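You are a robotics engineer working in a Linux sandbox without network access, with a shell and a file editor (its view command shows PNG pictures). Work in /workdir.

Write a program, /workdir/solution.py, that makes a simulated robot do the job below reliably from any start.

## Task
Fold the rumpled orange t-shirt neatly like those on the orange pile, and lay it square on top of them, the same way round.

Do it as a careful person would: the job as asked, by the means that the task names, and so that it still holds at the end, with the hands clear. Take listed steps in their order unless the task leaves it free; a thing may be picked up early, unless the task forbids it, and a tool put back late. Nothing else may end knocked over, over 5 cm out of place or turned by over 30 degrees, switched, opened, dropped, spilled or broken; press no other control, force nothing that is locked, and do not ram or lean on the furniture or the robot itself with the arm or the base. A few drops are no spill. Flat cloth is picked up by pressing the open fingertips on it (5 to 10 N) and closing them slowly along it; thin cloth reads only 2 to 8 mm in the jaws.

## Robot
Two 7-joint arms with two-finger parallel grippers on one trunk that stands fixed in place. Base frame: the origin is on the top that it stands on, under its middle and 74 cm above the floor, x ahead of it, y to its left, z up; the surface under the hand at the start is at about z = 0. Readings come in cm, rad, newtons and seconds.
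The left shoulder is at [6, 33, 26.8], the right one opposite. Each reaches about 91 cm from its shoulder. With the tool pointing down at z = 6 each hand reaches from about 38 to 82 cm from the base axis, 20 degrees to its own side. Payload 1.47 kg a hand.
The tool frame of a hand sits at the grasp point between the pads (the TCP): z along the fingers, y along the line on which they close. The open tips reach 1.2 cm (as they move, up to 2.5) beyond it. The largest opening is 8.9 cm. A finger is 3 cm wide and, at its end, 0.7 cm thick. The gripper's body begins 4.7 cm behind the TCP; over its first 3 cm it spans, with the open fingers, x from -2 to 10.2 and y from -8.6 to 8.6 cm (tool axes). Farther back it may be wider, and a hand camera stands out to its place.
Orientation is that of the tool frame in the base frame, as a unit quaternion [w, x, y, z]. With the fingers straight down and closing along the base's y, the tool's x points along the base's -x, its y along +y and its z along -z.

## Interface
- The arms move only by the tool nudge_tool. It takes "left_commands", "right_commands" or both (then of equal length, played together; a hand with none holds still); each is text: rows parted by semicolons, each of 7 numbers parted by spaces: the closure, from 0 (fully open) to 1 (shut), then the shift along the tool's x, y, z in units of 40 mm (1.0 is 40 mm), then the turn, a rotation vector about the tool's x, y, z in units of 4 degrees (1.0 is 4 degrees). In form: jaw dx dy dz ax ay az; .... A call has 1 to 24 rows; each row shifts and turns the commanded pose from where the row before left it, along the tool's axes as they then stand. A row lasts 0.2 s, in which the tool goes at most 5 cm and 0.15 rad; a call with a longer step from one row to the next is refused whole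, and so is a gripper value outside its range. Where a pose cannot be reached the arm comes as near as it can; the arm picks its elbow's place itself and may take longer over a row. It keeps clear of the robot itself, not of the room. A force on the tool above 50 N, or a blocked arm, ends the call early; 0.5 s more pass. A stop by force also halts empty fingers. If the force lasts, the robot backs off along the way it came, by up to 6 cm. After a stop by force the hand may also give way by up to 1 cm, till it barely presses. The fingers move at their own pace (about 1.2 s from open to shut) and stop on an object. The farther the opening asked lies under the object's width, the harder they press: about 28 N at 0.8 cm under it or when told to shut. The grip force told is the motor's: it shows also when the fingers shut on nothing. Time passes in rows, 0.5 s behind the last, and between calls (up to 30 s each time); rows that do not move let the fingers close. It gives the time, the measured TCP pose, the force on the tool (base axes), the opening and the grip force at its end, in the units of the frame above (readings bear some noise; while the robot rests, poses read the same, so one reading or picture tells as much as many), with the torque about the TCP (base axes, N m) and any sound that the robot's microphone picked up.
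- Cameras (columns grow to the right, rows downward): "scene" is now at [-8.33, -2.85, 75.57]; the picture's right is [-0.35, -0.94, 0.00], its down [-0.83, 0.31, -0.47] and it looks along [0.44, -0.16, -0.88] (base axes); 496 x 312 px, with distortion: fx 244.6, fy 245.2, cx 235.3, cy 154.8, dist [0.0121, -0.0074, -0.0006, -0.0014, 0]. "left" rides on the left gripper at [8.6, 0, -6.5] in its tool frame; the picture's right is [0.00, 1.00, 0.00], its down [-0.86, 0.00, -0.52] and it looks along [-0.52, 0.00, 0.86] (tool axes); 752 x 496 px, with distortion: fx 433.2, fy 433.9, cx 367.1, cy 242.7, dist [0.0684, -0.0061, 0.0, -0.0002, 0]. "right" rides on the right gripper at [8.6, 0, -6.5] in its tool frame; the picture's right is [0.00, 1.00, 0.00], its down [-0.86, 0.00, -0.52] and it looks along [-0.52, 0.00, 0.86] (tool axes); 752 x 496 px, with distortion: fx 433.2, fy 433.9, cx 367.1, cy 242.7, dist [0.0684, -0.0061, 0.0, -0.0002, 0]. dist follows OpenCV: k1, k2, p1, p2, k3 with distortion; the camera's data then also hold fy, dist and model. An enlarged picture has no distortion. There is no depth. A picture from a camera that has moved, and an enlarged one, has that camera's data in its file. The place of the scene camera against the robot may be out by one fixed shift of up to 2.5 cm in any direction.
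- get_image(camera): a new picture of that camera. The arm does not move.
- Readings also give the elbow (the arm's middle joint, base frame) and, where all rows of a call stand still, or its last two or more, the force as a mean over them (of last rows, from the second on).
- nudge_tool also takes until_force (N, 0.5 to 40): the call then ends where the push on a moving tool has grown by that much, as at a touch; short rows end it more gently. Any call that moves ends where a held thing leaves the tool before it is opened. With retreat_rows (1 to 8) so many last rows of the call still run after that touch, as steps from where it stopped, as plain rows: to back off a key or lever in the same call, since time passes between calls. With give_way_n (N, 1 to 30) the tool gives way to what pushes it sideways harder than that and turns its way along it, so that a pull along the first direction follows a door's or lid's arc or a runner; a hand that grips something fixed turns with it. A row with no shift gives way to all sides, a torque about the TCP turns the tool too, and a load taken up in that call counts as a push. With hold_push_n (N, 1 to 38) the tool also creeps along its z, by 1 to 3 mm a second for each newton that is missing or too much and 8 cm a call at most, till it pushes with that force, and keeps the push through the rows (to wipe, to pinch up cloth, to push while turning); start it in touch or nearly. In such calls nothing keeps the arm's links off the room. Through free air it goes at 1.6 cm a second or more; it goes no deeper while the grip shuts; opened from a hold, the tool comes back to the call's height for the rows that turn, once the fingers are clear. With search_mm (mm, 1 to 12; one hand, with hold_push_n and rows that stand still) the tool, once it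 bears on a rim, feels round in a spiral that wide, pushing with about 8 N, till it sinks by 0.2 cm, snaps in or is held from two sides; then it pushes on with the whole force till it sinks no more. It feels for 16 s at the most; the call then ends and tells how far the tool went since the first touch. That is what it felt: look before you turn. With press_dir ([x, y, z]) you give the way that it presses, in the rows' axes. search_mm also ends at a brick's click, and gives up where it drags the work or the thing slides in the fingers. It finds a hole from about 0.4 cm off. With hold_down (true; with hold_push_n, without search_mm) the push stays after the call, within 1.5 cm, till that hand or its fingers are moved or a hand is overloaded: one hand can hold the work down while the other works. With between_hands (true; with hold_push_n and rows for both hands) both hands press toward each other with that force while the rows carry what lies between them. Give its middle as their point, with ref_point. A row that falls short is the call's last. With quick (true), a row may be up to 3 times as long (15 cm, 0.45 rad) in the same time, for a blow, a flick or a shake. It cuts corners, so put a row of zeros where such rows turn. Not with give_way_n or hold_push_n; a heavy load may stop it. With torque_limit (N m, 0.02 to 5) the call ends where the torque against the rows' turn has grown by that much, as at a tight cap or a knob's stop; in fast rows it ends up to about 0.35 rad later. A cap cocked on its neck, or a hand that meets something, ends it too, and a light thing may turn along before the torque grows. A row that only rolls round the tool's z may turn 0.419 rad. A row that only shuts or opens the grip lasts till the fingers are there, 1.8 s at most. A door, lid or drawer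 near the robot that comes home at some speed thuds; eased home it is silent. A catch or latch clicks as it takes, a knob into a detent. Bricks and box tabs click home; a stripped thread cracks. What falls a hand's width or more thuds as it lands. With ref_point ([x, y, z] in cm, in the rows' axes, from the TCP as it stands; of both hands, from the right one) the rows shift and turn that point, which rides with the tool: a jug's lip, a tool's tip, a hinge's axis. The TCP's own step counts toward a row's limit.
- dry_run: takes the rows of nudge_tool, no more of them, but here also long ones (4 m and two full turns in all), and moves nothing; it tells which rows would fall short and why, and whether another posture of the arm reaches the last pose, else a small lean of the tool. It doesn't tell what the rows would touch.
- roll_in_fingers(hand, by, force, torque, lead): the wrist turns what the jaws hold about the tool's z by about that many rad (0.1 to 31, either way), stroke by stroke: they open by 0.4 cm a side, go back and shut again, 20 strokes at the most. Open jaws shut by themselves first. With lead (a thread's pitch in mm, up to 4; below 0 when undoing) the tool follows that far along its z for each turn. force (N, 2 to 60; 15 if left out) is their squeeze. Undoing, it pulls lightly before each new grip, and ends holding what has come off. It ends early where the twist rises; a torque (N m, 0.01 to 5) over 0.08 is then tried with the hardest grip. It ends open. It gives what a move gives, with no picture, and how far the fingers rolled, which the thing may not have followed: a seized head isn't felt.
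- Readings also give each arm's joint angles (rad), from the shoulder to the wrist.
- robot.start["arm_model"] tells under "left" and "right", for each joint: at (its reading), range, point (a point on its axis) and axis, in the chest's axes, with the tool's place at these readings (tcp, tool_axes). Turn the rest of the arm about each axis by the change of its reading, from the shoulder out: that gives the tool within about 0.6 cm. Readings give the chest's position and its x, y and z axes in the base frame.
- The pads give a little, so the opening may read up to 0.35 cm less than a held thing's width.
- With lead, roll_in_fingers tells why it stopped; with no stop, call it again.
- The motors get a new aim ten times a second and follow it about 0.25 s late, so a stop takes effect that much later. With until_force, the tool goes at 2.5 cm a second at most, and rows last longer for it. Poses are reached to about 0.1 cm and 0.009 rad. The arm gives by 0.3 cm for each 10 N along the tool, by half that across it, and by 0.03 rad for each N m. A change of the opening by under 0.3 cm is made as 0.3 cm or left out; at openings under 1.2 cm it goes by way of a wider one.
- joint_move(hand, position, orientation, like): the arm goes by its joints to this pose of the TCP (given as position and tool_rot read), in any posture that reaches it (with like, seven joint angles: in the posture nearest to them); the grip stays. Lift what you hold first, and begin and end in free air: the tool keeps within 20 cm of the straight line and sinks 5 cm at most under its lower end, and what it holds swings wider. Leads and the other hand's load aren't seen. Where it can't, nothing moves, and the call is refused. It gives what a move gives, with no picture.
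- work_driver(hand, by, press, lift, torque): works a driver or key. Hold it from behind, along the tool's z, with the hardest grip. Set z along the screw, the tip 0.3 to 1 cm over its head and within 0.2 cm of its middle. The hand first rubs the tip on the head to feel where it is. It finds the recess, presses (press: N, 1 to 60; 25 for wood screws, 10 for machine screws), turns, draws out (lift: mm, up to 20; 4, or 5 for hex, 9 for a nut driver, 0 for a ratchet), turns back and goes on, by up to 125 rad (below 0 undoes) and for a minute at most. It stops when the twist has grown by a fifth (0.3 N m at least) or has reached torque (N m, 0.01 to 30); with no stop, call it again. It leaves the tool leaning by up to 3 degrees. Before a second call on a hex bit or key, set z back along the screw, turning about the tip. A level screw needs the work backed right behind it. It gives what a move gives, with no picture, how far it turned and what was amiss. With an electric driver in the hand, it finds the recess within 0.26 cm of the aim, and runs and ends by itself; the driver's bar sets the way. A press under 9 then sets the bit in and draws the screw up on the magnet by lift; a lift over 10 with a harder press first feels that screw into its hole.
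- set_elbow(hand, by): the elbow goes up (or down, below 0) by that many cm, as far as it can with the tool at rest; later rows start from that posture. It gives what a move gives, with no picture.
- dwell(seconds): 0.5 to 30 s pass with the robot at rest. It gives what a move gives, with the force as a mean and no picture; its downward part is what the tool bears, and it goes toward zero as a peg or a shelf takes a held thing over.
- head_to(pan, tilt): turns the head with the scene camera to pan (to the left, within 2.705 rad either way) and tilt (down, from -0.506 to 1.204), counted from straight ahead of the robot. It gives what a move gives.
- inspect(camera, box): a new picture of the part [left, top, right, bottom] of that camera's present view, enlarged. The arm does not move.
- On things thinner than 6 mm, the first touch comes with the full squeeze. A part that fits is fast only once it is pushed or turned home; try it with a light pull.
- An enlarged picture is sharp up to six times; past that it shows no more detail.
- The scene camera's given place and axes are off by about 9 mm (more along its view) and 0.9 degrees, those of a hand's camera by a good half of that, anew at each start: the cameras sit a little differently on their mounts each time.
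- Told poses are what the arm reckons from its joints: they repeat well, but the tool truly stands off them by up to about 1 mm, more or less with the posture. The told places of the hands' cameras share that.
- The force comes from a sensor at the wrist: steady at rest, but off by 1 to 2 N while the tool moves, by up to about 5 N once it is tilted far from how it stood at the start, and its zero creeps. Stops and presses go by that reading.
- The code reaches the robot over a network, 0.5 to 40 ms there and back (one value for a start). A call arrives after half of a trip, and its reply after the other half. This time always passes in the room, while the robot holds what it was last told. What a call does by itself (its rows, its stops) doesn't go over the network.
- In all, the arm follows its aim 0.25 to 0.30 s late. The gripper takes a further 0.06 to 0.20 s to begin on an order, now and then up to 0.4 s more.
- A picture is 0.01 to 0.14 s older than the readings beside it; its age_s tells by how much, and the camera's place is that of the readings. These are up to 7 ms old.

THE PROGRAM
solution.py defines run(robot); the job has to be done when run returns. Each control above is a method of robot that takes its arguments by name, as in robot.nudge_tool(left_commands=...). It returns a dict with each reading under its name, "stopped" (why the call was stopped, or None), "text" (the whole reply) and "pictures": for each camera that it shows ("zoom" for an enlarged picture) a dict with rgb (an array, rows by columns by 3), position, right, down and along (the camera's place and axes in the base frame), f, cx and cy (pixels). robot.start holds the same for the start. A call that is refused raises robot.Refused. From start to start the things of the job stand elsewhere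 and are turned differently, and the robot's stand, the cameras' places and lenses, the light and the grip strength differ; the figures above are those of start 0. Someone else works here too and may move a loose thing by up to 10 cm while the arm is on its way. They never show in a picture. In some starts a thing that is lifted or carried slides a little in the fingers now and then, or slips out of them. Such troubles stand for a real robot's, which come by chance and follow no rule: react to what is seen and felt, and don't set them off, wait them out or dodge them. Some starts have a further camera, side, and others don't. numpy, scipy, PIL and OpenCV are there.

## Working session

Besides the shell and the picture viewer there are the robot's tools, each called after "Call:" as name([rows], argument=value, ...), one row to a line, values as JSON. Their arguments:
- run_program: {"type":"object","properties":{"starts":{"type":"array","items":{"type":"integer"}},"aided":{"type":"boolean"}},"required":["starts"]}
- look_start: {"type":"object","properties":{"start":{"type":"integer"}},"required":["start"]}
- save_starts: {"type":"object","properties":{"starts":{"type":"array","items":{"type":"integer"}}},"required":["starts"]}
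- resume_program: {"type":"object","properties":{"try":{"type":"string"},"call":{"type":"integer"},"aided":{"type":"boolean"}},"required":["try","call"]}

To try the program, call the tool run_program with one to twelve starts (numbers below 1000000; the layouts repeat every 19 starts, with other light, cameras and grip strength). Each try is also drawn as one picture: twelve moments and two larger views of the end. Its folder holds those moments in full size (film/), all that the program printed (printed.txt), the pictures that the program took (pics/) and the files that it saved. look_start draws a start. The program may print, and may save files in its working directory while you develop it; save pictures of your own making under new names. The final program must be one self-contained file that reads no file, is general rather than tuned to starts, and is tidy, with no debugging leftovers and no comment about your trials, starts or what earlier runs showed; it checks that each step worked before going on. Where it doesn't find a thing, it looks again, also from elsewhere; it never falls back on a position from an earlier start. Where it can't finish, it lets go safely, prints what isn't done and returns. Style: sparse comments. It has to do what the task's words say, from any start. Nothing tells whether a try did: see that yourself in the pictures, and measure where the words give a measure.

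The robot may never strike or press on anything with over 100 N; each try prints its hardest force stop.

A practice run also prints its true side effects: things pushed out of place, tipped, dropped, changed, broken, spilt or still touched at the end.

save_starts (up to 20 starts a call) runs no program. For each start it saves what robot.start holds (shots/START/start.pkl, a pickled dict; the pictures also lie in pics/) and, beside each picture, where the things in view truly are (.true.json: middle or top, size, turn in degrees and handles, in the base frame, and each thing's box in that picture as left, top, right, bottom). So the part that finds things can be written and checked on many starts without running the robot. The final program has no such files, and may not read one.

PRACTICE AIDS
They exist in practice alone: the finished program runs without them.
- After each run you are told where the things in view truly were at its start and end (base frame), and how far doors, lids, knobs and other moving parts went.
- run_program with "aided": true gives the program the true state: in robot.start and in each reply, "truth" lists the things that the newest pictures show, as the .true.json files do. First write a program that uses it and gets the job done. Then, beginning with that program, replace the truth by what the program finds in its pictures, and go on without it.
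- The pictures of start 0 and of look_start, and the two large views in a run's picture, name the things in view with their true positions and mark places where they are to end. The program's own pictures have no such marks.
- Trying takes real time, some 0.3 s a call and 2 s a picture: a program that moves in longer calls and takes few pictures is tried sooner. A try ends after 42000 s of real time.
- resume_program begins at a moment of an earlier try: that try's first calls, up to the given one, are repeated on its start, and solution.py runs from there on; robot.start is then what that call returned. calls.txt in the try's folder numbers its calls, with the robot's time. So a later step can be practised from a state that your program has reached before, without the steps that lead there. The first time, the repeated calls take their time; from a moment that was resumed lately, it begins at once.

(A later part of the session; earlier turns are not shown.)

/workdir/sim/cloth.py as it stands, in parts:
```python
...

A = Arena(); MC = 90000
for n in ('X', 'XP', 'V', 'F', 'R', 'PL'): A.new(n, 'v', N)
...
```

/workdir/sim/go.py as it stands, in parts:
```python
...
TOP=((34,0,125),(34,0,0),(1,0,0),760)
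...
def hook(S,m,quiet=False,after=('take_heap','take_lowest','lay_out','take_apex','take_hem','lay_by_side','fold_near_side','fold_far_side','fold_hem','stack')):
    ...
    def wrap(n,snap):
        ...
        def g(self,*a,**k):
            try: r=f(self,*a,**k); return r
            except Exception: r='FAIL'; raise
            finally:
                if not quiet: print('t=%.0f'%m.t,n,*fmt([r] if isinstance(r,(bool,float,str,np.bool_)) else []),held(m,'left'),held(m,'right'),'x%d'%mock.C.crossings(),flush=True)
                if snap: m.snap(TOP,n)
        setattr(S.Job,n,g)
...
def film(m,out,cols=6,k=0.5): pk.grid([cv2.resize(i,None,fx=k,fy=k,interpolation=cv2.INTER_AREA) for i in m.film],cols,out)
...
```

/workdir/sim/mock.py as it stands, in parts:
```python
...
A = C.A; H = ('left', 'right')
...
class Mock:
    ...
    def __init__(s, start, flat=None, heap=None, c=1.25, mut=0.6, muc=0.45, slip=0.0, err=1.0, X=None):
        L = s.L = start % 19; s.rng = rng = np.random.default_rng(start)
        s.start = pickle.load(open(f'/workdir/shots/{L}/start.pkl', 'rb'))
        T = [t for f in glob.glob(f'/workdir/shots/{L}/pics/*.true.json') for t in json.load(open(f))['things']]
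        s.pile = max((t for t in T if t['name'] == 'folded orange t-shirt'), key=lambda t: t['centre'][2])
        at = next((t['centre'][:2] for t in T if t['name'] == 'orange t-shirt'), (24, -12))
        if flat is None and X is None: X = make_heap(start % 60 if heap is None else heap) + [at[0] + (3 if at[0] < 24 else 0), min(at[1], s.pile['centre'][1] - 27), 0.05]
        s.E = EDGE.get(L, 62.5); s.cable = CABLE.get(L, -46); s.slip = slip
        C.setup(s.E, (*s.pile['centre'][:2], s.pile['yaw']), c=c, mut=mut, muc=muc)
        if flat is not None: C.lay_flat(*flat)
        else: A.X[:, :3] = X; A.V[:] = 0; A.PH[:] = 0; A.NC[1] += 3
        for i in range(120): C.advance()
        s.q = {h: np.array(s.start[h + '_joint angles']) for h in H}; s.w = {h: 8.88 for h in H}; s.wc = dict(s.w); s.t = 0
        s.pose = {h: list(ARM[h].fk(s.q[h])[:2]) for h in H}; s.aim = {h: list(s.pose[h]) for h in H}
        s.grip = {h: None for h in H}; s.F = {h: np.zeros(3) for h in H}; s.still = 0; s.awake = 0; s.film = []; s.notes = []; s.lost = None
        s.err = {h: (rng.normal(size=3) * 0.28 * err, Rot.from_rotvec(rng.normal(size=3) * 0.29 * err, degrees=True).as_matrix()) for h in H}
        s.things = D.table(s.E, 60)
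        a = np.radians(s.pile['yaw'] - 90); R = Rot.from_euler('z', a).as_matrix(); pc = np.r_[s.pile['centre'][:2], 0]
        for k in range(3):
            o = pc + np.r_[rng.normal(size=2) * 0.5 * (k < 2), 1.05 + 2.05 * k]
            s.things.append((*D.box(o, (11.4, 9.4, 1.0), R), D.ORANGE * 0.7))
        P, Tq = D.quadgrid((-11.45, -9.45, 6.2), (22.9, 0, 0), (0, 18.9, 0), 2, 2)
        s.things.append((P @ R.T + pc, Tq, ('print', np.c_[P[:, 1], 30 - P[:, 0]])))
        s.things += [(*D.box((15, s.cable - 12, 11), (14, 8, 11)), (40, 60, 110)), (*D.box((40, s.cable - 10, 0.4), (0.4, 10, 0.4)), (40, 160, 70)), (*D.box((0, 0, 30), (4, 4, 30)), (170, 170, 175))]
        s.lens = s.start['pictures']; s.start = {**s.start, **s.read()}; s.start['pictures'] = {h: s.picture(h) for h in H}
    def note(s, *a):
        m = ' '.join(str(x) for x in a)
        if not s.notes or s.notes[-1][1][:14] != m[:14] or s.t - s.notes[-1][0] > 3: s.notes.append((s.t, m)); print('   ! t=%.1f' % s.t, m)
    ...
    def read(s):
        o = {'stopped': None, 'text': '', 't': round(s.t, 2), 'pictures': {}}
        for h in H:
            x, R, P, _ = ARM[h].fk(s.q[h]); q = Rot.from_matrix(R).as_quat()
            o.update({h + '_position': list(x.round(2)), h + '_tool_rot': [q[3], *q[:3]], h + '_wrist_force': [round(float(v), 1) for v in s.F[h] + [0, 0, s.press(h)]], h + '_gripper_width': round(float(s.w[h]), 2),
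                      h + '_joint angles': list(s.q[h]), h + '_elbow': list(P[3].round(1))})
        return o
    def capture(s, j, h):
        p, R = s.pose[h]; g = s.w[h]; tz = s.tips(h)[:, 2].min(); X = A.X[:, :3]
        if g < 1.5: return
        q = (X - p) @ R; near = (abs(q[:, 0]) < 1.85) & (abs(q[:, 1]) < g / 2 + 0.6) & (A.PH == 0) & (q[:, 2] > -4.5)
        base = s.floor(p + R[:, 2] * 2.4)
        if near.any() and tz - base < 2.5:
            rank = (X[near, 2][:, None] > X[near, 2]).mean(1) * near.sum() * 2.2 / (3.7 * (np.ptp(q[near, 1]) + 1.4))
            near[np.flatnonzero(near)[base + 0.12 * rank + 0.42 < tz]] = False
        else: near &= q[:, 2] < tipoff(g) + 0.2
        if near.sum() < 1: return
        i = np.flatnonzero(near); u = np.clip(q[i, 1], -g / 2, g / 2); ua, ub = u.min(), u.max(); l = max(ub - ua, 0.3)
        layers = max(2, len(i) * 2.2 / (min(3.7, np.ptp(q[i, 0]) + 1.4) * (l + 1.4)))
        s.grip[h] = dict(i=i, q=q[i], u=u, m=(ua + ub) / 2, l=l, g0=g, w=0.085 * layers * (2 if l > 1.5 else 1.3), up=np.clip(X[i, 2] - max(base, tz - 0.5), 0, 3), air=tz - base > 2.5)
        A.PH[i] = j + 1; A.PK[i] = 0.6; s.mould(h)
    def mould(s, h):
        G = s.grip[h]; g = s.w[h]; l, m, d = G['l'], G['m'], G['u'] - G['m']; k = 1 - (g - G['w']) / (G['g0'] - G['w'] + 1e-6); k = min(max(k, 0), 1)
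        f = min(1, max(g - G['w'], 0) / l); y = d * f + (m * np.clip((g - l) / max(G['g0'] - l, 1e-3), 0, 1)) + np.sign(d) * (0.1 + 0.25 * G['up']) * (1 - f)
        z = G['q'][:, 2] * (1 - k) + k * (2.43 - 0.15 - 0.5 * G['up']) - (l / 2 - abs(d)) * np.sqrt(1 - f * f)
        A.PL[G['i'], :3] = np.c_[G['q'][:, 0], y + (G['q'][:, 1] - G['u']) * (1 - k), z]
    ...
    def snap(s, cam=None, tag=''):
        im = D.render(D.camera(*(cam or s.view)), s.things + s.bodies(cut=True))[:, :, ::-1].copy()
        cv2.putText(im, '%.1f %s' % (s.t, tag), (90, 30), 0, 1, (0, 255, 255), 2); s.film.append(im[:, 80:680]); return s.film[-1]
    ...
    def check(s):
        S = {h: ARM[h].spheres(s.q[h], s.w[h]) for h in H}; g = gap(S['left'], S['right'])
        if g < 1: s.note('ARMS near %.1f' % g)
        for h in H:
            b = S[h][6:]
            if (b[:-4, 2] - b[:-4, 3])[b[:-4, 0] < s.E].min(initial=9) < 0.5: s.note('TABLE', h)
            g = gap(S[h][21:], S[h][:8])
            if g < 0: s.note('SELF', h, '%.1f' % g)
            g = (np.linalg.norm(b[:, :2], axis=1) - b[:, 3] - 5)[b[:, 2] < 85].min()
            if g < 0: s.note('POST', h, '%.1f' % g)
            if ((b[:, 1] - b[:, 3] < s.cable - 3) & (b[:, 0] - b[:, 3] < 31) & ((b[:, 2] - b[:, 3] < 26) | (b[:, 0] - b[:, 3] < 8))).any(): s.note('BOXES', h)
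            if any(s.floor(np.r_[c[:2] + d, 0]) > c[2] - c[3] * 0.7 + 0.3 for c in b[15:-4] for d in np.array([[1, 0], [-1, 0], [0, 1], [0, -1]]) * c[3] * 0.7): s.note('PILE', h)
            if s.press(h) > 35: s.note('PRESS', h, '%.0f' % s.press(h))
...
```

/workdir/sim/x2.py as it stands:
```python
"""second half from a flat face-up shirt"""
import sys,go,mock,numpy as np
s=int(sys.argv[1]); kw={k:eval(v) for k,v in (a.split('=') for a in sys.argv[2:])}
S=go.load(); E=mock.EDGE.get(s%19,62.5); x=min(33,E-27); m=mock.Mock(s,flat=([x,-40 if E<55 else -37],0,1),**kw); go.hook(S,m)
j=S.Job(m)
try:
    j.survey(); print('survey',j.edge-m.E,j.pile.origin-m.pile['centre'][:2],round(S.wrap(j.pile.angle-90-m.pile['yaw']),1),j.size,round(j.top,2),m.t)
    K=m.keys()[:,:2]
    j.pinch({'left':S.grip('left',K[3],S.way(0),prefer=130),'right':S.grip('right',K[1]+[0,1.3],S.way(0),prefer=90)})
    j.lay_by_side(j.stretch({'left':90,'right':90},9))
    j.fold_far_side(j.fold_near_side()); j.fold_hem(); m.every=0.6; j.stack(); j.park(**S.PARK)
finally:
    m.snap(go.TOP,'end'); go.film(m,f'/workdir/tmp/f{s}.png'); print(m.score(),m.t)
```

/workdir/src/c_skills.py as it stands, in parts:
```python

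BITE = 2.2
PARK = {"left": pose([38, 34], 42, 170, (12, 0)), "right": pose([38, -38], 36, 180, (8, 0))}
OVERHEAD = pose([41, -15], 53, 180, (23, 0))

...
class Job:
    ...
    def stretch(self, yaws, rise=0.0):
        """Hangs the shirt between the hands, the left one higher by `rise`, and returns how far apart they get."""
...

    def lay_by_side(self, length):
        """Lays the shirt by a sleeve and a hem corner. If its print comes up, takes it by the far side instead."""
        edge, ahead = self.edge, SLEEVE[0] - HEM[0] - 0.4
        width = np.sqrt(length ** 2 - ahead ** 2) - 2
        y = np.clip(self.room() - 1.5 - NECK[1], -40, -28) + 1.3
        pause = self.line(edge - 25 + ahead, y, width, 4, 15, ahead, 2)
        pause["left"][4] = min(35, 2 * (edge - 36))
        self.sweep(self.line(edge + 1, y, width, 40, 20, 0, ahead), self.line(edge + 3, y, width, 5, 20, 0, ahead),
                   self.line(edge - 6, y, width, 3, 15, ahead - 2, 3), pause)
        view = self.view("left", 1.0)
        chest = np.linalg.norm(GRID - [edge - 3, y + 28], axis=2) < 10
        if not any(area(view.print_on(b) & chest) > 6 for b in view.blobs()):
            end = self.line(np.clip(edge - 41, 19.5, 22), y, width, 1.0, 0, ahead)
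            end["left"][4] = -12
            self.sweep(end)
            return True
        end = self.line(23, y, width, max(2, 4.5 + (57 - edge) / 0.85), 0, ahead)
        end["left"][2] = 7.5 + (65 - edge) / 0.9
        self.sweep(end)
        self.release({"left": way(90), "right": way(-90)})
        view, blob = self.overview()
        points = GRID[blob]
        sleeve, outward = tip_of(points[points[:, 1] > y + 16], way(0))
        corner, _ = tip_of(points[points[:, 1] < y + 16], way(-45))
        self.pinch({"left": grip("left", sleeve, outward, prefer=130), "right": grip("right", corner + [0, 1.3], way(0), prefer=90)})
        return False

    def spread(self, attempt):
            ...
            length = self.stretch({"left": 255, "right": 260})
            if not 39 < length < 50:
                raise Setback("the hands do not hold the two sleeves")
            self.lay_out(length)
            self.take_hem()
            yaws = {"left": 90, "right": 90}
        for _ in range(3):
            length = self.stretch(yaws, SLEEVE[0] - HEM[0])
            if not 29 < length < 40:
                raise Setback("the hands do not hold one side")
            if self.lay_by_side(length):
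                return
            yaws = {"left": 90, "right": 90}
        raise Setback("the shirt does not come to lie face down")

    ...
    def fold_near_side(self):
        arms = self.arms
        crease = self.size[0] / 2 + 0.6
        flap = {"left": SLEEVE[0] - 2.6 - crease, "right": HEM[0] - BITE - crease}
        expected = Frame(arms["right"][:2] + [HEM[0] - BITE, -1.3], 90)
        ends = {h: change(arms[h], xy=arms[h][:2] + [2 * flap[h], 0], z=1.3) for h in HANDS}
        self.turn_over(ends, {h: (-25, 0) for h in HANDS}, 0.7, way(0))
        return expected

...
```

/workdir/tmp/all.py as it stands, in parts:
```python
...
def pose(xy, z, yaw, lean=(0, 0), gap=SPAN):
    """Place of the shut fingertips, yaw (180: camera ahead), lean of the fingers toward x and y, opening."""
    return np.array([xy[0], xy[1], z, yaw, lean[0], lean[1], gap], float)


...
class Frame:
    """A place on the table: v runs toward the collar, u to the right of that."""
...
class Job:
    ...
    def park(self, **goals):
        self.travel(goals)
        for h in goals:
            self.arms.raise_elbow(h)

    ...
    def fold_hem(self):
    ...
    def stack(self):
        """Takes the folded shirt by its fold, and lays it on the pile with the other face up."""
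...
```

View /workdir/tmp/f6.png

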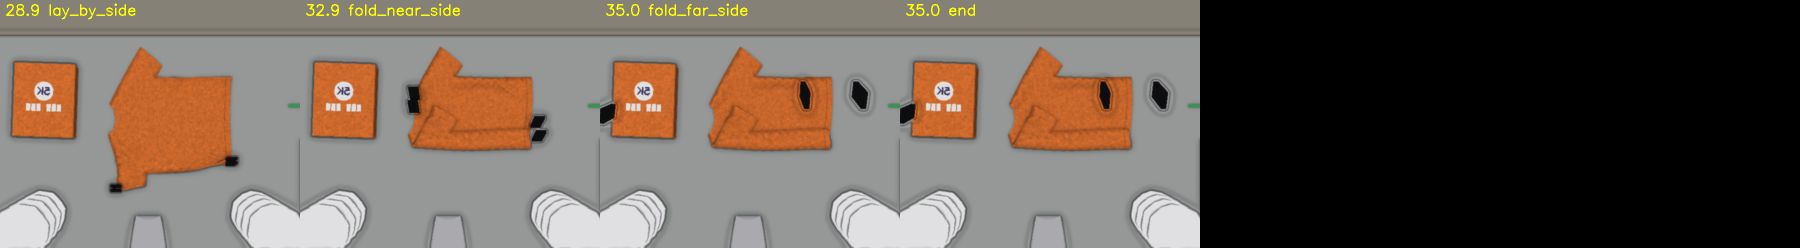

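```bash
cd /workdir; python3 - <<'E'
import re
p='src/c_skills.py'; s=open(p).read()
s=s.replace('''BITE = 2.2
''','''BITE = 2.2
HELD_SLEEVE, HELD_HEM = SLEEVE - [2.9, 0.8], HEM - [2.7, -1.3]
''')
s=s.replace('''    def lay_by_side(self, length):''','''    def lay_by_side(self):''')
s=s.replace('''        edge, ahead = self.edge, SLEEVE[0] - HEM[0] - 0.4
        width = np.sqrt(length ** 2 - ahead ** 2) - 2
''','''        edge, (ahead, width) = self.edge, HELD_SLEEVE - HELD_HEM + [0, 0.5]
''')
s=s.replace("if not 29 < length < 40:","if not 29 < length < 41:").replace("if self.lay_by_side(length):","if self.lay_by_side():")
s=s.replace('''        flap = {"left": SLEEVE[0] - 2.6 - crease, "right": HEM[0] - BITE - crease}
        expected = Frame(arms["right"][:2] + [HEM[0] - BITE, -1.3], 90)
''','''        flap = {"left": HELD_SLEEVE[0] - crease, "right": HELD_HEM[0] - crease}
        expected = Frame(arms["right"][:2] + HELD_HEM * [1, -1], 90)
''')
open(p,'w').write(s)
p='sim/x2.py'; s=open(p).read()
s=s.replace("j.lay_by_side(j.stretch({'left':90,'right':90},9))","j.stretch({'left':90,'right':90},9); j.lay_by_side()")
open(p,'w').write(s)
E
cd sim; time python3 x2.py 6 2>&1 | tail -22
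```

```text
   ! t=53.6 ARMS near 0.2
   ! t=53.6 BOXES right
   ! t=53.8 ARMS near 0.2
   ! t=53.8 BOXES right
   ! t=54.5 ARMS near 0.6
   ! t=54.5 BOXES right
t=59 fold_hem - - x34
   ! t=59.7 BOXES right
  t=61 folded [35.4 -0.7] 90.0 [21.2 23.4] 0.86
t=62 stack FAIL - - x34
{'ok': False, 'edges': [-4.6, -36.0, -6.1, -30.7], 'size': [21.4, 24.2], 'neck': [-4.7, -23.9], 'over': 14, 'fill': 0.86, 'top': 0.1} 61.94000000000408
Traceback (most recent call last):
  File "/workdir/sim/x2.py", line 11, in <module>
    j.fold_far_side(j.fold_near_side()); j.fold_hem(); m.every=0.6; j.stack(); j.park(**S.PARK)
                                                                    ~~~~~~~^^
  File "/workdir/sim/go.py", line 20, in g
    try: r=f(self,*a,**k); return r
           ~^^^^^^^^^^^^^
  File "/workdir/tmp/all.py", line 769, in stack
    grips = {h: grip(h, frame([u, 0]), -frame.up, prefer=(240, 150)[u > 0], lean=-1.6 * u * frame.side, bite=bite, gap=5.5, slope=slope) for h, u in spots.items()}
                                                         ~~~~~~~~~~^^^^^^^
TypeError: tuple indices must be integers or slices, not numpy.bool
real	0m28.221s
user	0m26.549s
sys	0m0.256s
```

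```bash
cd /workdir; sed -i 's/prefer=(240, 150)\[u > 0\]/prefer=150 if u > 0 else 240/' src/c_skills.py; cd sim; time python3 x2.py 6 2>&1 | grep -v BOXES | tail -32
```

```text
Still running in the background as job /tmp/bash_jobs.1000/2fa39df5b1f7 (pid 3136).
```

```bash
ps aux | grep x2 | head -3; which py-spy gdb; cat /tmp/bash_jobs.1000/2fa39df5b1f7/stdout
```

```text
agent     3162  0.0  0.0   4320  2668 ?        S    21:04   0:00 grep x2which: no py-spy in (/usr/local/sbin:/usr/local/bin:/usr/sbin:/usr/bin:/sbin:/bin)
which: no gdb in (/usr/local/sbin:/usr/local/bin:/usr/sbin:/usr/bin:/sbin:/bin)
```

```bash
kill -INT 3139; sleep 5; cat /tmp/bash_jobs.1000/2fa39df5b1f7/stdout | tail -40; ps aux | grep x2 | head -3
```

```text
agent     3288  0.0  0.0   4320  2660 ?        S    21:04   0:00 grep x2
```

```bash
kill -9 3139; cd /workdir/sim; sed -i 's/1 << 17/1 << 20/g; s/131071/1048575/g; s/MC = 90000/MC = 200000/' cloth.py; time timeout 200 python3 -u x2.py 6 2>&1 | grep -v BOXES | tail -32
```

```text
survey 7.105427357601002e-15 [0.  0.1] 0.2 [19.4 23.3] 5.7 11.899999999999835
t=24 stretch 39.83 (24,32 w0.34) (14,1 w0.34) x0
t=29 lay_by_side True (24,32 w0.34) (14,1 w0.34) x0
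t=33 fold_near_side - - x0
  t=35 near fold [ 34.  -29.5] 87.26 0.98 [ -9.3 -10.1] [0.  0.3 0.8] 0.49
t=46 fold_far_side - - x0
  t=48 folded [35.2 -9.6] 88.42 [20.6 40.5] 0.91
   ! t=53.5 ARMS near 0.9
   ! t=53.7 ARMS near 0.7
   ! t=53.9 ARMS near 0.7
t=59 fold_hem - - x160
  t=61 folded [35.2 -1.1] 90.0 [22.  23.8] 0.87
real	3m20.011s
user	3m19.948s
sys	0m0.173s
```

```bash
cd /workdir/sim; python3 - <<'E'
s=open('go.py').read()
s=s.replace("if snap: m.snap(TOP,n)","if snap: m.snap(TOP,n); film(m,f'/workdir/tmp/f{m.id}.png')")
open('go.py','w').write(s)
s=open('mock.py').read()
s=s.replace("L = s.L = start % 19;","s.id = start; L = s.L = start % 19;")
open('mock.py','w').write(s)
s=open('x2.py').read()
s=s.replace("j.fold_hem(); m.every=0.6; j.stack(); j.park(**S.PARK)","m.every=0.7; j.fold_hem()")
open('x2.py','w').write(s)
E
time timeout 200 python3 -u x2.py 6 2>&1 | grep -v BOXES | tail -4
```

```text
   ! t=53.7 ARMS near 0.7
   ! t=53.9 ARMS near 0.7
t=59 fold_hem - - x160
{'ok': False, 'edges': [-5.0, -36.1, -5.8, -30.8], 'size': [22.1, 24.2], 'neck': [-4.7, -23.9], 'over': 12, 'fill': 0.89, 'top': 2.0} 59.04000000000363
real	0m26.836s
user	0m26.734s
sys	0m0.253s
```

View /workdir/tmp/f6.png

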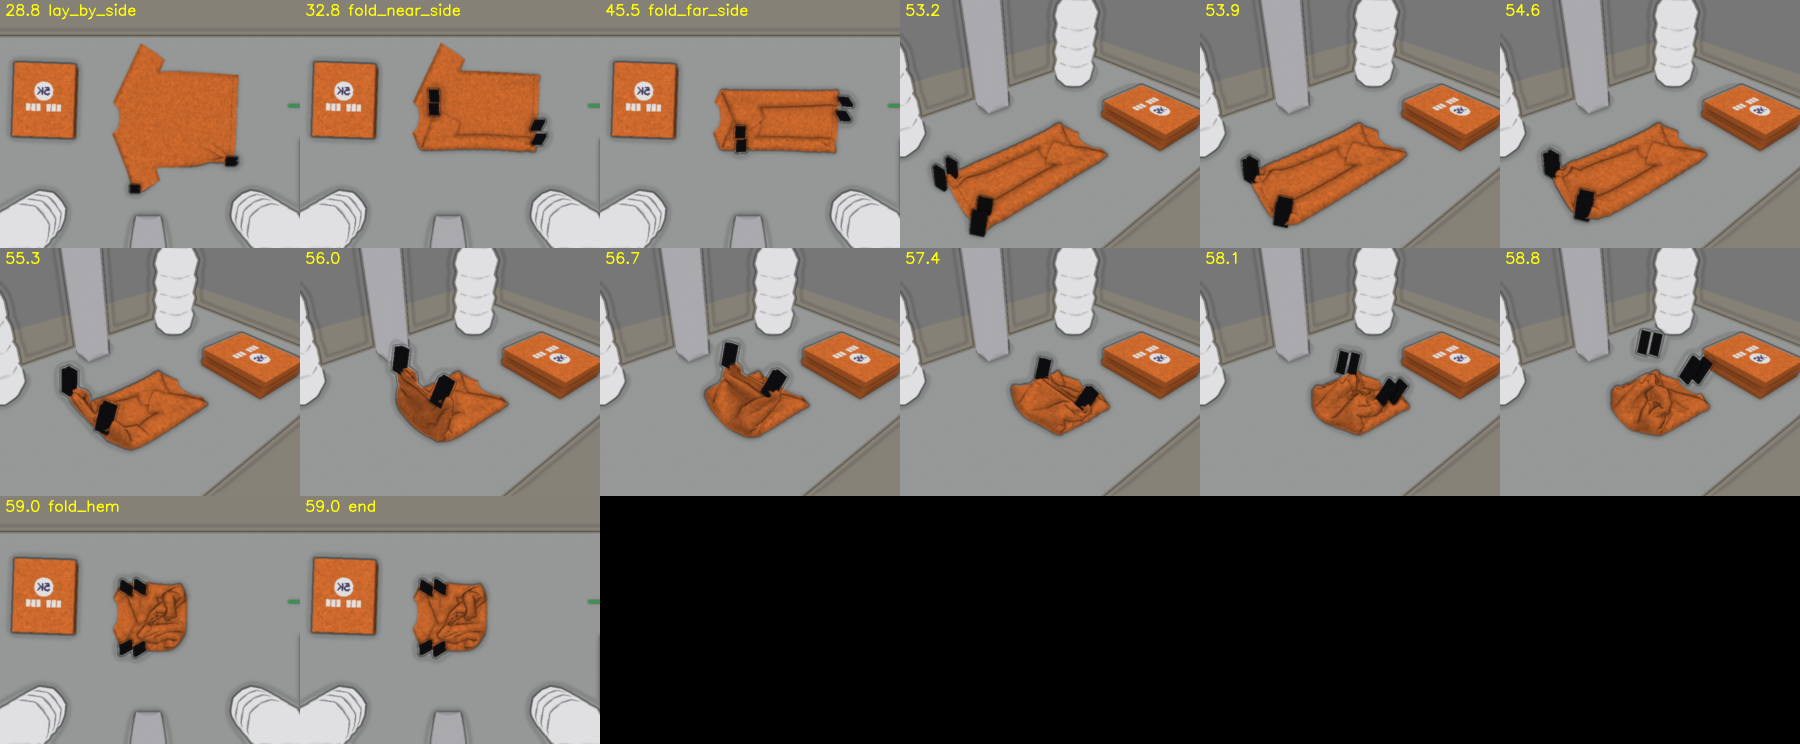

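```bash
cd /workdir/sim; python3 - <<'E'
s=open('mock.py').read()
s=s.replace("air=tz - base > 2.5)\n","air=tz - base > 2.5, thick=layers > 2.7, P=X[i].copy(), R=R.copy())\n")
s=s.replace("""        f = min(1, max(g - G['w'], 0) / l);""","""        if G['thick']:
            p, R = s.pose[h]; A.PL[G['i'], :3] = (G['P'] - p) @ R; return
        f = min(1, max(g - G['w'], 0) / l);""")
s=s.replace("if ((b[:, 1] - b[:, 3] < s.cable - 3) & (b[:, 0] - b[:, 3] < 31) & ((b[:, 2] - b[:, 3] < 26) | (b[:, 0] - b[:, 3] < 8))).any(): s.note('BOXES', h)",
"""c = b[(b[:, 1] - b[:, 3] < s.cable - 3) & (b[:, 0] - b[:, 3] < 31) & ((b[:, 2] - b[:, 3] < 26) | (b[:, 0] - b[:, 3] < 8) & (b[:, 1] - b[:, 3] < -53))]
            if len(c): s.note('BOXES', h, c[0].round())""")
open('mock.py','w').write(s)
s=open('x2.py').read()
s=s.replace("m.every=0.7; j.fold_hem()","j.fold_hem(); m.every=0.7; j.stack(); j.park(**S.PARK)")
open('x2.py','w').write(s)
E
time timeout 200 python3 -u x2.py 6 2>&1 | tail -30
```

```text
t=46 fold_far_side - - x0
   ! t=45.9 BOXES right [ -6. -48.  50.   6.]
  t=48 folded [35.2 -9.6] 88.42 [20.6 40.5] 0.91
   ! t=49.0 BOXES right [ -4. -47.  40.   6.]
   ! t=49.4 BOXES right [-10. -51.  44.   6.]
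   ! t=49.6 BOXES right [ -8. -48.  48.   6.]
   ! t=53.5 ARMS near 0.9
   ! t=53.7 ARMS near 0.7
   ! t=54.6 BOXES right [  1. -49.  52.   6.]
t=59 fold_hem - - x38
  t=61 folded [35.  0.] 90.0 [21.6 22. ] 0.84
   ! t=62.6 BOXES right [  3. -47.  53.   6.]
t=69 stack FAIL (10,19 w0.34) - x71
{'ok': False, 'edges': [-5.8, -34.6, -6.2, -30.7], 'size': [22.5, 22.8], 'neck': [-4.7, -23.9], 'over': 13, 'fill': 0.82, 'top': 0.4} 68.90000000000343
Traceback (most recent call last):
  File "/workdir/sim/x2.py", line 11, in <module>
    j.fold_far_side(j.fold_near_side()); j.fold_hem(); m.every=0.7; j.stack(); j.park(**S.PARK)
                                                                    ~~~~~~~^^
  File "/workdir/sim/go.py", line 20, in g
    try: r=f(self,*a,**k); return r
           ~^^^^^^^^^^^^^
  File "/workdir/tmp/all.py", line 770, in stack
    self.pinch(grips, thick=0.1)
    ~~~~~~~~~~^^^^^^^^^^^^^^^^^^
  File "/workdir/tmp/all.py", line 514, in pinch
    self.check_hold(*grips)
    ~~~~~~~~~~~~~~~^^^^^^^^
  File "/workdir/tmp/all.py", line 519, in check_hold
    raise Setback(f"the {h} hand holds no cloth")
S.Setback: the right hand holds no cloth
real	0m40.761s
user	0m40.697s
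sys	0m0.251s
```

```bash
cd /workdir; ls runs/008_start10 runs/008_start10/film runs/006_start14 | head -80; cat kin.py | head -90; cat pk.py
```

```text
runs/006_start14:
calls.txt
film
film.png
pics
printed.txt
solution.py

runs/008_start10:
calls.txt
film
film.png
l1_l.pkl
l1_r.pkl
l2_held_left.pkl
l2_held_right.pkl
l2_l.pkl
l2_r.pkl
l3_held_left.pkl
l3_held_right.pkl
l3_l.pkl
l3_r.pkl
log.txt
pics
printed.txt
s0_l.pkl
s0_r.pkl
solution.py

runs/008_start10/film:
00_0s.png
01_9s.png
02_9s.png
03_16s.png
04_25s.png
05_25s.png
06_36s.png
07_36s.png
08_49s.png
09_60s.png
10_60s.png
11_63s.png
import numpy as np, pickle
from scipy.spatial.transform import Rotation as Rot
_m = pickle.load(open('/workdir/shots/1/start.pkl','rb'))['arm_model']
def rodr(a, t):
    K = np.array([[0,-a[2],a[1]],[a[2],0,-a[0]],[-a[1],a[0],0]])
    return np.eye(3)+np.sin(t)*K+(1-np.cos(t))*K@K
class Arm:
    def __init__(s, h):
        m=_m[h]; s.h=h
        s.at=np.array(m['at']); s.lo,s.hi=np.array(m['range']).T
        s.P=np.array(m['point'])+[0,0,26.8]; s.A=np.array(m['axis']); s.A/=np.linalg.norm(s.A,axis=1)[:,None]
        s.tcp=np.array(m['tcp'])+[0,0,26.8]; s.R=Rot.from_matrix(np.array(m['tool_axes']).T).as_matrix()
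    def fk(s,q):
        R=np.eye(3);t=np.zeros(3);P=[];A=[]
        for i in range(7):
            P.append(R@s.P[i]+t);A.append(R@s.A[i])
            Ri=rodr(s.A[i],q[i]-s.at[i]); t=t+R@(s.P[i]-Ri@s.P[i]); R=R@Ri
        return R@s.tcp+t,R@s.R,np.array(P),np.array(A)
    def ik(s,q,p,R,it=25,null=0.03):
        q=np.array(q,float)
        for k in range(it):
            x,S,P,A=s.fk(q)
            e=np.r_[(p-x)/30,Rot.from_matrix(R@S.T).as_rotvec()]
            if np.abs(e).max()<3e-4 and k>1: break
            J=np.vstack([np.cross(A,x-P).T/30,A.T])
            w=np.ones(7)
            for _ in range(2):
                Jw=J*w
                Ji=Jw.T@np.linalg.inv(Jw@Jw.T+1e-3*np.eye(6))
                dq=w*(Ji@e)
                if k<2:
                    g=np.zeros(7); g[2]=-q[2]*null
                    g+=0.3*(np.clip(s.lo+0.25-q,0,1)-np.clip(q-s.hi+0.25,0,1))
                    dq+=w*((np.eye(7)-Ji@Jw)@g)
                bad=(q+dq>s.hi-0.03)&(dq>0)|(q+dq<s.lo+0.03)&(dq<0)
                if not bad.any(): break
                w[bad]=0.01
            dq*=min(1,0.4/np.abs(dq).max())
            q=np.clip(q+dq,s.lo+0.03,s.hi-0.03)
        x,S,_,_=s.fk(q)
        return q,np.linalg.norm(p-x),Rot.from_matrix(R@S.T).magnitude()
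    def spheres(s,q,width=8.9):
        x,R,P,A=s.fk(q)
        out=[]
        def seg(a,b,r,n):
            for t in np.linspace(0,1,n): out.append([*(a+(b-a)*t),r])
        base=P[0]*[1,1,0]
        seg(base+[0,0,7],P[0],7,4)
        seg(P[0]-A[1]*7,P[0]+A[1]*7,6.5,2)
        seg(P[0],P[2],6.2,5)
        seg(P[3]-A[3]*5,P[3]+A[3]*5,6,2)
        a5=A[4]*np.sign(A[4]@(P[4]-P[3]))
        seg(P[4]-a5*30,P[4],5.2,6)
        seg(P[4]-A[5]*4,P[4]+A[5]*4,5,2)
        seg(x-R[:,2]*25,x-R[:,2]*9,4.6,5)
        out.append([*(x+R@[7.5,0,-8]),3.3]); out.append([*(x+R@[4.5,0,-11]),3.0])
        for sg in (-1,1):
            out.append([*(x+R@[0,sg*(3+width*0.38),-5]),2.2]); out.append([*(x+R@[0,sg*(width/2+0.5),0]),1.2])
        return np.array(out)
ARM={h:Arm(h) for h in ('left','right')}
def gap(a,b):
    return (np.linalg.norm(a[:,None,:3]-b[None,:,:3],axis=2)-a[:,None,3]-b[None,:,3]).min()
if __name__=='__main__':
    np.set_printoptions(precision=2,suppress=True)
    for h,q in (('left',[0.164,0.508,-0.543,2.464,1.412,2.41,-2.932]),('right',[-1.536,-0.681,0.866,1.127,0.752,2.347,2.92])):
        x,R,P,A=ARM[h].fk(q); print(x)
    for h in ARM:
        x,R,P,A=ARM[h].fk(np.array([0,0,0,np.pi/2,0,np.pi/2,0])); print(x,R,P,A,sep='\n')
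import sys,cv2,numpy as np,pickle,os
def project(pic,P):
    P=np.atleast_2d(np.array(P,float))-pic['position']
    c=np.stack([P@pic['right'],P@pic['down'],P@pic['along']],1)
    x,y=c[:,0]/c[:,2],c[:,1]/c[:,2]; r2=x*x+y*y
    k=pic.get('dist',np.zeros(5)); f=1+k[0]*r2+k[1]*r2*r2
    return np.stack([pic['f']*(x*f+2*k[2]*x*y+k[3]*(r2+2*x*x))+pic['cx'],pic.get('fy',pic['f'])*(y*f+k[2]*(r2+2*y*y)+2*k[3]*x*y)+pic['cy']],1)
def load(f,crop=None,sc=1,marks=True):
    d=pickle.load(open(f,'rb')); pic=d['pic']; im=pic['rgb'][:,:,::-1].copy()
    t=next((t for t in d.get('truth') or [] if t['name']=='orange t-shirt'),None)
    uv=project(pic,t['own_corners']+[t['neck']]) if t and marks else []
    if crop: im=im[crop[1]:crop[3],crop[0]:crop[2]]; uv=[p-crop[:2] for p in uv]
    im=cv2.resize(im,None,fx=sc,fy=sc,interpolation=cv2.INTER_AREA if sc<1 else cv2.INTER_CUBIC)
    for p,c in zip(uv,[(255,0,0),(255,0,0),(0,255,0),(0,255,0),(255,255,0)]):
        if np.abs(p).max()<5000: cv2.circle(im,tuple(int(v*sc) for v in p),4,c,1)
    cv2.putText(im,f.split('start')[-1][:-4],(4,16),0,0.55,(0,255,255),2)
    return im
def grid(ims,cols,out='/workdir/tmp/m.png'):
    H=max(i.shape[0] for i in ims);W=max(i.shape[1] for i in ims)
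    ims=[cv2.copyMakeBorder(i,0,H-i.shape[0],0,W-i.shape[1],0) for i in ims]
    while len(ims)%cols: ims.append(ims[0]*0)
    cv2.imwrite(out,np.vstack([np.hstack(ims[i:i+cols]) for i in range(0,len(ims),cols)]))
def ortho(pic,x0=0,x1=70,y0=-60,y1=45,k=8,z=0.3):
    X,Y=np.meshgrid(np.arange(x1,x0,-1/k),np.arange(y1,y0,-1/k),indexing='ij')
    uv=project(pic,np.stack([X.ravel(),Y.ravel(),np.full(X.size,z)],1)).reshape(*X.shape,2).astype(np.float32)
    im=cv2.remap(pic['rgb'][:,:,::-1].copy(),uv[...,0],uv[...,1],cv2.INTER_CUBIC)
    return im
def ortho_file(f,x0=0,x1=70,y0=-60,y1=45,k=8,z=0.3,ticks=True):
    d=pickle.load(open(f,'rb')); im=ortho(d['pic'],x0,x1,y0,y1,k,z)
    px=lambda p:(int((y1-p[1])*k),int((x1-p[0])*k))
    if ticks:
        for x in range(-20,80,10):
            for y in range(-70,60,10): cv2.drawMarker(im,px((x,y)),(255,255,255),cv2.MARKER_CROSS,5,1)
    t=next((t for t in d.get('truth') or [] if t['name']=='orange t-shirt'),None)
    if t:
        for p,c in zip(t['own_corners']+[t['neck']],[(255,0,0),(255,0,0),(0,255,0),(0,255,0),(255,255,0)]): cv2.circle(im,px(p),4,c,1)
    cv2.putText(im,f.split('start')[-1][:-4],(4,16),0,0.55,(0,255,255),2)
    return im
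```

View /workdir/runs/008_start10/film.png

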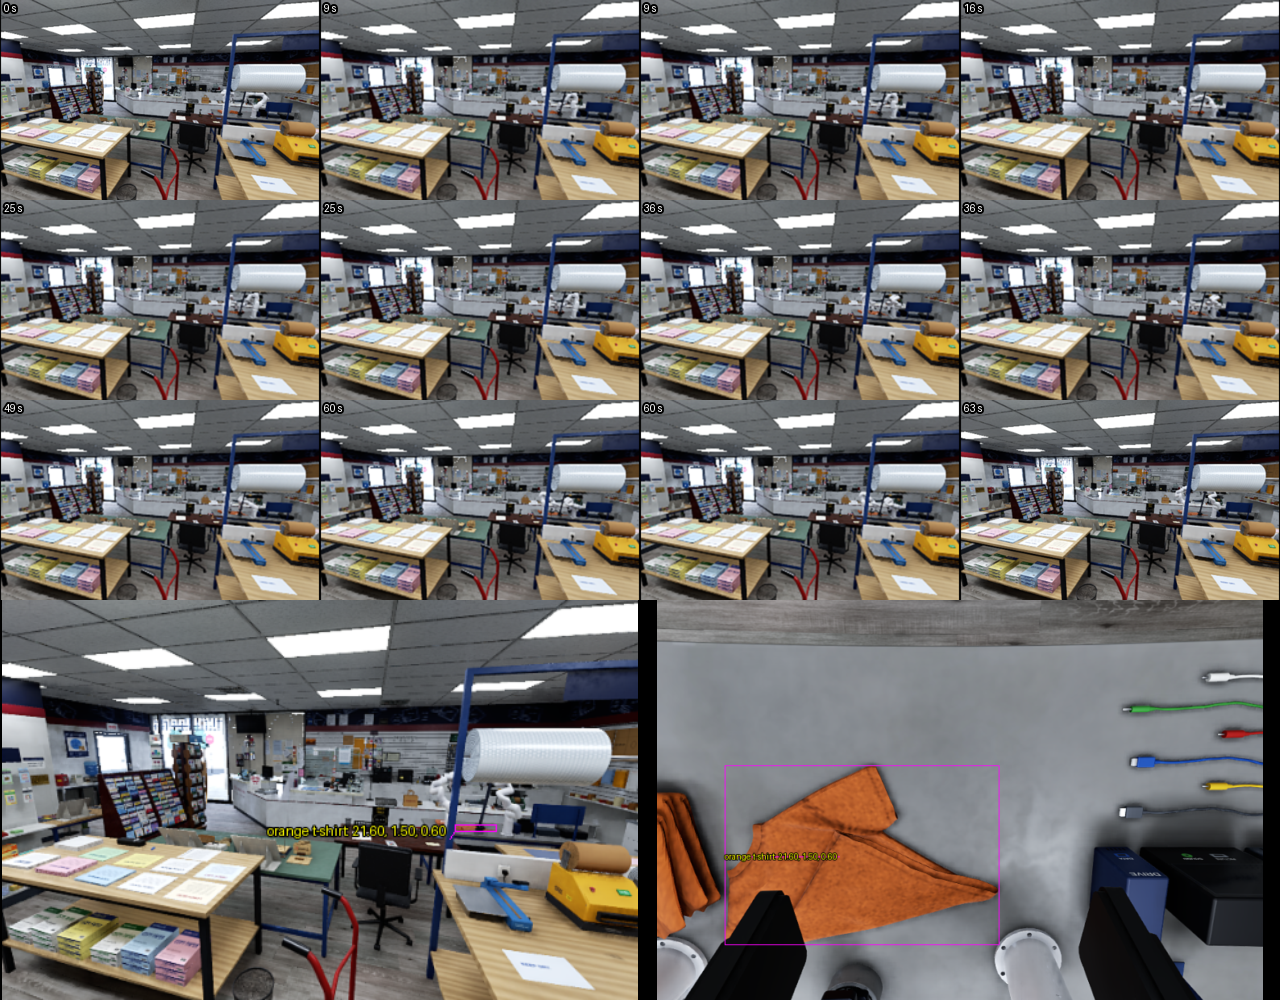

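```bash
cd /workdir; for s in 10 15 4 5 6 8; do echo == $s; grep -i -E "stop|blocked|force" runs/008_start$s/printed.txt | cut -c1-200 | head -5; done; cat runs/008_start10/log.txt | cut -c1-330 | head -40; sed -n 60,153p src/base2.py
```

```text
== 10
== 15
== 4
== 5
== 6
== 8
variant 4
pinch t=8.5 real=219 l: [ 40.   28.   40.1 150.2   9.8 -10. ] F[0.1, -0.4, 0.0] w8.88 r: [ 30.5  -7.8   0.5 165.6   0.2   0.4] F[-0.1, -0.5, 8.2] w0.43
     hem [[31.3, 3.4, 0.1], [33.4, -3.0, 0.1]] sleeves [[34.7, -6.9, 0.5], [28.3, 11.4, 0.1]] neck [30.3, -7.8, 0.2] open 0.24 top 6.6
l1 t=18.0 real=594 l: [ 44.   20.   44.  150.   13.9 -14. ] F[0.1, -0.1, 0.0] w8.88 r: [ 46.2 -18.   48.  180.3  17.8   0.1] F[0.9, 0.1, -0.3] w8.83
     hem [[36.4, -23.1, 0.9], [39.8, -22.8, 0.5]] sleeves [[49.6, -6.7, 0.1], [27.5, -10.0, 0.1]] neck [37.5, 9.0, 0.8] open 0.38 top 7.5
p2 t=25.4 real=728 l: [50.3 -6.8  0.3 89.8 -0.3  0.2] F[-0.9, 0.4, 5.4] w0.36 r: [ 26.8 -10.2   0.3 287.1  -0.1  -0.2] F[0.6, 0.1, 2.7] w0.28
     hem [[36.4, -23.2, 0.8], [39.9, -22.8, 0.5]] sleeves [[50.4, -7.0, 0.7], [26.8, -10.2, 0.1]] neck [37.6, 8.6, 0.9] open 0.39 top 7.6
l2 up t=27.7 real=789 l: [41.9  7.2 45.7 90.4  0.2 -0.1] F[0.1, -0.3, -0.5] w0.36 r: [ 41.9 -31.2  45.7 269.8  -0.1   0.1] F[0.1, 0.4, -0.6] w0.28
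     hem [[42.2, -25.1, 12.7], [43.6, 4.8, 13.4]] sleeves [[41.9, 6.9, 46.1], [41.9, -31.2, 45.5]] neck [37.7, -7.5, 39.7] open 0.19 top 47.5
  stopped: stopped in row 3 (left hand): the force on the tool changed by as much as was asked; the commanded pose now lies on the row's line, as far along as the tool got
l2 taut t=30.0 real=843 l: [41.9 10.3 45.8 89.8 -0.3 -0.2] F[0.1, -2.7, -0.4] w0.36 r: [ 42.  -34.3  45.9 269.7  -0.1   0.1] F[-0.2, 2.7, -0.6] w0.28
     hem [[42.3, -25.5, 15.7], [42.1, 3.8, 15.0]] sleeves [[41.9, 10.0, 46.2], [41.9, -34.4, 45.7]] neck [35.9, -9.3, 43.9] open 0.19 top 47.5
width 44.599860988474
l2 t=38.3 real=1129 l: [ 44.1  20.   44.  150.3  13.8 -13.9] F[0.1, -0.5, -0.1] w8.88 r: [ 46.5 -18.2  47.9 179.9  17.4  -0.2] F[0.9, 0.1, 0.0] w8.83
     hem [[54.2, -20.6, 1.0], [54.0, 10.3, 1.4]] sleeves [[23.8, 14.7, 2.3], [23.1, -28.2, 0.1]] neck [16.1, -4.3, 0.2] open 0.9 top 3.3
p3 t=49.1 real=1686 l: [ 23.6  15.4   0.4 180.1   0.3  -0.3] F[0.3, -1.8, 6.1] w0.8 r: [ 54.3 -20.4   0.3 180.   -0.2   0.1] F[-0.9, 1.2, 5.6] w0.28
     hem [[54.6, -20.4, 0.5], [54.0, 8.6, 1.4]] sleeves [[24.3, 15.2, 1.3], [22.8, -27.3, 0.1]] neck [15.5, -3.5, 0.2] open 0.87 top 2.8
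l3 up t=51.4 real=1773 l: [42.  10.5 45.6 89.7 -0.2  0.4] F[0.0, -0.3, -0.4] w0.43 r: [ 41.7 -34.4  45.7  90.3   0.3  -0.5] F[0.5, 0.5, -0.3] w0.28
     hem [[41.6, -34.6, 45.9], [43.7, -13.0, 23.9]] sleeves [[41.9, 9.6, 46.4], [40.1, -19.3, 15.5]] neck [41.8, 3.9, 25.7] open 0.18 top 48.0
  stopped: stopped in row 3 (right hand): the force on the tool changed by as much as was asked; the commanded pose now lies on the row's line, as far along as the tool got
l3 taut t=53.9 real=1847 l: [42.  14.1 45.8 90.  -0.2  0. ] F[0.1, -2.4, -0.3] w0.48 r: [ 41.9 -38.2  45.9  90.    0.1  -0.2] F[-0.2, 3.0, -0.4] w0.28
     hem [[41.8, -38.3, 46.1], [44.4, -13.3, 28.9]] sleeves [[42.0, 13.3, 46.6], [39.1, -19.5, 19.2]] neck [41.4, 3.9, 27.7] open 0.17 top 48.2
width 52.27058655822625
l3 t=62.5 real=2089 l: [ 43.9  20.   44.1 150.   14.  -14. ] F[0.3, -0.4, -0.3] w8.88 r: [ 46.2 -18.   48.  179.9  17.8   0.1] F[0.8, -0.2, 0.2] w8.88
     hem [[20.5, -27.0, 0.9], [31.6, 0.3, 1.5]] sleeves [[5.7, 17.6, 2.0], [43.2, -4.6, 0.3]] neck [28.3, 17.0, 0.2] open 0.64 top 4.5
    """Height of the pose at which the lower fingertip meets the table."""
    R = axes(p)
    back = TIP - np.interp(p[6], [0, 2.7, 4.5, 6.5, 8.88], [2.43, 2.5, 2.36, 2.0, 1.22])
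    return back * R[2, 2] + abs(R[2, 1]) * (p[6] / 2 + 0.6) + abs(R[2, 0]) * 1.0

class Bot:
    def __init__(self, robot):
        self.r = robot
        self.s = dict(robot.start)
        self.aim = {}
        for h in HANDS:
            w = self.width(h)
            self.aim[h] = self.measured(h, SPAN if w > 8 else 0 if w < 2.2 else w)
    def take(self, out):
        self.s.update(out)
        return out
    def pos(self, h): return np.array(self.s[h + "_position"], float)
    def rot(self, h):
        q = self.s[h + "_tool_rot"]
        return Rot.from_quat([q[1], q[2], q[3], q[0]]).as_matrix()
    def force(self, h): return np.array(self.s[h + "_wrist_force"], float)
    def width(self, h): return self.s[h + "_gripper_width"]
    def measured(self, h, gap, near=None):
        R = self.rot(h)
        p = self.pos(h) + TIP * R[:, 2]
        lean = unit(R[:2, 2]) * np.degrees(np.arccos(np.clip(-R[2, 2], -1, 1)))
        S = Rot.from_rotvec([lean[1], -lean[0], 0], degrees=True).as_matrix().T @ R
        yaw = heading(-S[:2, 0])
        if near is None:
            near = heading(p[:2] - BASE[h]) + 180 + np.degrees(self.s[h + "_joint angles"][6]) * (1 if h == "left" else -1)
        return pose(p, p[2], near + (yaw - near + 180) % 360 - 180, lean, gap)
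    def rows(self, h, poses):
        p, R = self.pos(h), self.rot(h)
        out = []
        for q in poses:
            S = axes(q)
            t = q[:3] - TIP * S[:, 2]
            d = R.T @ (t - p) / 4.0
            a = Rot.from_matrix(R.T @ S).as_rotvec(degrees=True) / 4.0
            out.append(" ".join("%.4f" % v for v in (np.clip(1 - q[6] / SPAN, 0, 1), *d, *a)))
            p, R = t, S
        return "; ".join(out)
    def plan(self, goals, step, turn):
        """Rows from the present poses through the goals, each leg evenly stepped."""
        cur = {h: self.aim[h] for h in goals}
        paths = {h: [] for h in goals}
        t = np.linspace(0, 1, 13)
        for i in range(max(len(v) for v in goals.values())):
            nxt = {h: in_reach(h, v[min(i, len(v) - 1)]) for h, v in goals.items()}
            fine, cost = {}, np.zeros(12)
            for h in goals:
                fine[h] = np.array([cur[h]] + [in_reach(h, cur[h] + (nxt[h] - cur[h]) * k) for k in t[1:]])
                R = Rot.from_matrix([axes(p) for p in fine[h]])
                tcp = fine[h][:, :3] - R.apply([0, 0, TIP])
                cost = np.max([cost, np.linalg.norm(np.diff(tcp, axis=0), axis=1) / step, (R[:-1].inv() * R[1:]).magnitude() / turn], axis=0)
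            total = np.r_[0, np.cumsum(cost + 1e-4)]
            at = np.linspace(0, total[-1], int(np.ceil(total[-1])) + 1)[1:]
            for h in goals:
                paths[h] += list(np.stack([np.interp(at, total, col) for col in fine[h].T], 1))
            cur = nxt
        return paths
    def go(self, step=4.6, kw={}, **goals):
        goals = {h: (v if isinstance(v, list) else [v]) for h, v in goals.items()}
        quick = step > 4.8
        paths = self.plan(goals, step, 0.3 if quick else 0.138)
        while True:
            n = len(next(iter(paths.values())))
            size = -(-n // -(-n // 24))
            out = self.take(self.r.nudge_tool(**{h + "_commands": self.rows(h, v[:size]) for h, v in paths.items()}, **kw, **({"quick": True} if quick else {})))
            for h, v in paths.items():
                last = v[size - 1]
                self.aim[h] = self.measured(h, last[6], last[3])
                if np.abs(self.aim[h] - last)[:6].max() > 2 and not out["stopped"] and not kw:
                    log("  short:", h, last, self.aim[h], [l for l in out["text"].split("\n") if "short" in l])
            if out["stopped"]:
                log("  stopped:", out["stopped"])
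            if out["stopped"] or size == n:
                return out
            rest = {h: v[size:] for h, v in paths.items()}
            paths = self.plan(rest, 14 if quick else 4.95, 0.43 if quick else 0.148)
    def look(self, h, name=None):
        out = self.take(self.r.get_image(camera=h))
        pic = out["pictures"][h]
        if name:
            pickle.dump({"pic": pic, "truth": out.get("truth"), "state": {k: v for k, v in self.s.items() if k not in ("pictures", "truth")}}, open(f"{name}.pkl", "wb"))
        return pic
    def thing(self, name):
        return max((t for t in self.s.get("truth") or [] if t["name"] == name), key=lambda t: t["centre"][2], default=None)
    def shirt(self): return self.thing("orange t-shirt")
    def show(self, tag=""):
        s = self.s
        log(tag, "t=%.1f" % s["t"], "real=%.0f" % (time.time() - T0), *[f"{h[0]}: {self.aim[h][:6]} F{s[h+'_wrist_force']} w{s[h+'_gripper_width']}" for h in HANDS])
        t = self.shirt()
        if t: log("     hem", t["own_corners"][:2], "sleeves", t["own_corners"][2:], "neck", t["neck"], "open", t["lies_open"], "top", t["top_z"])
```

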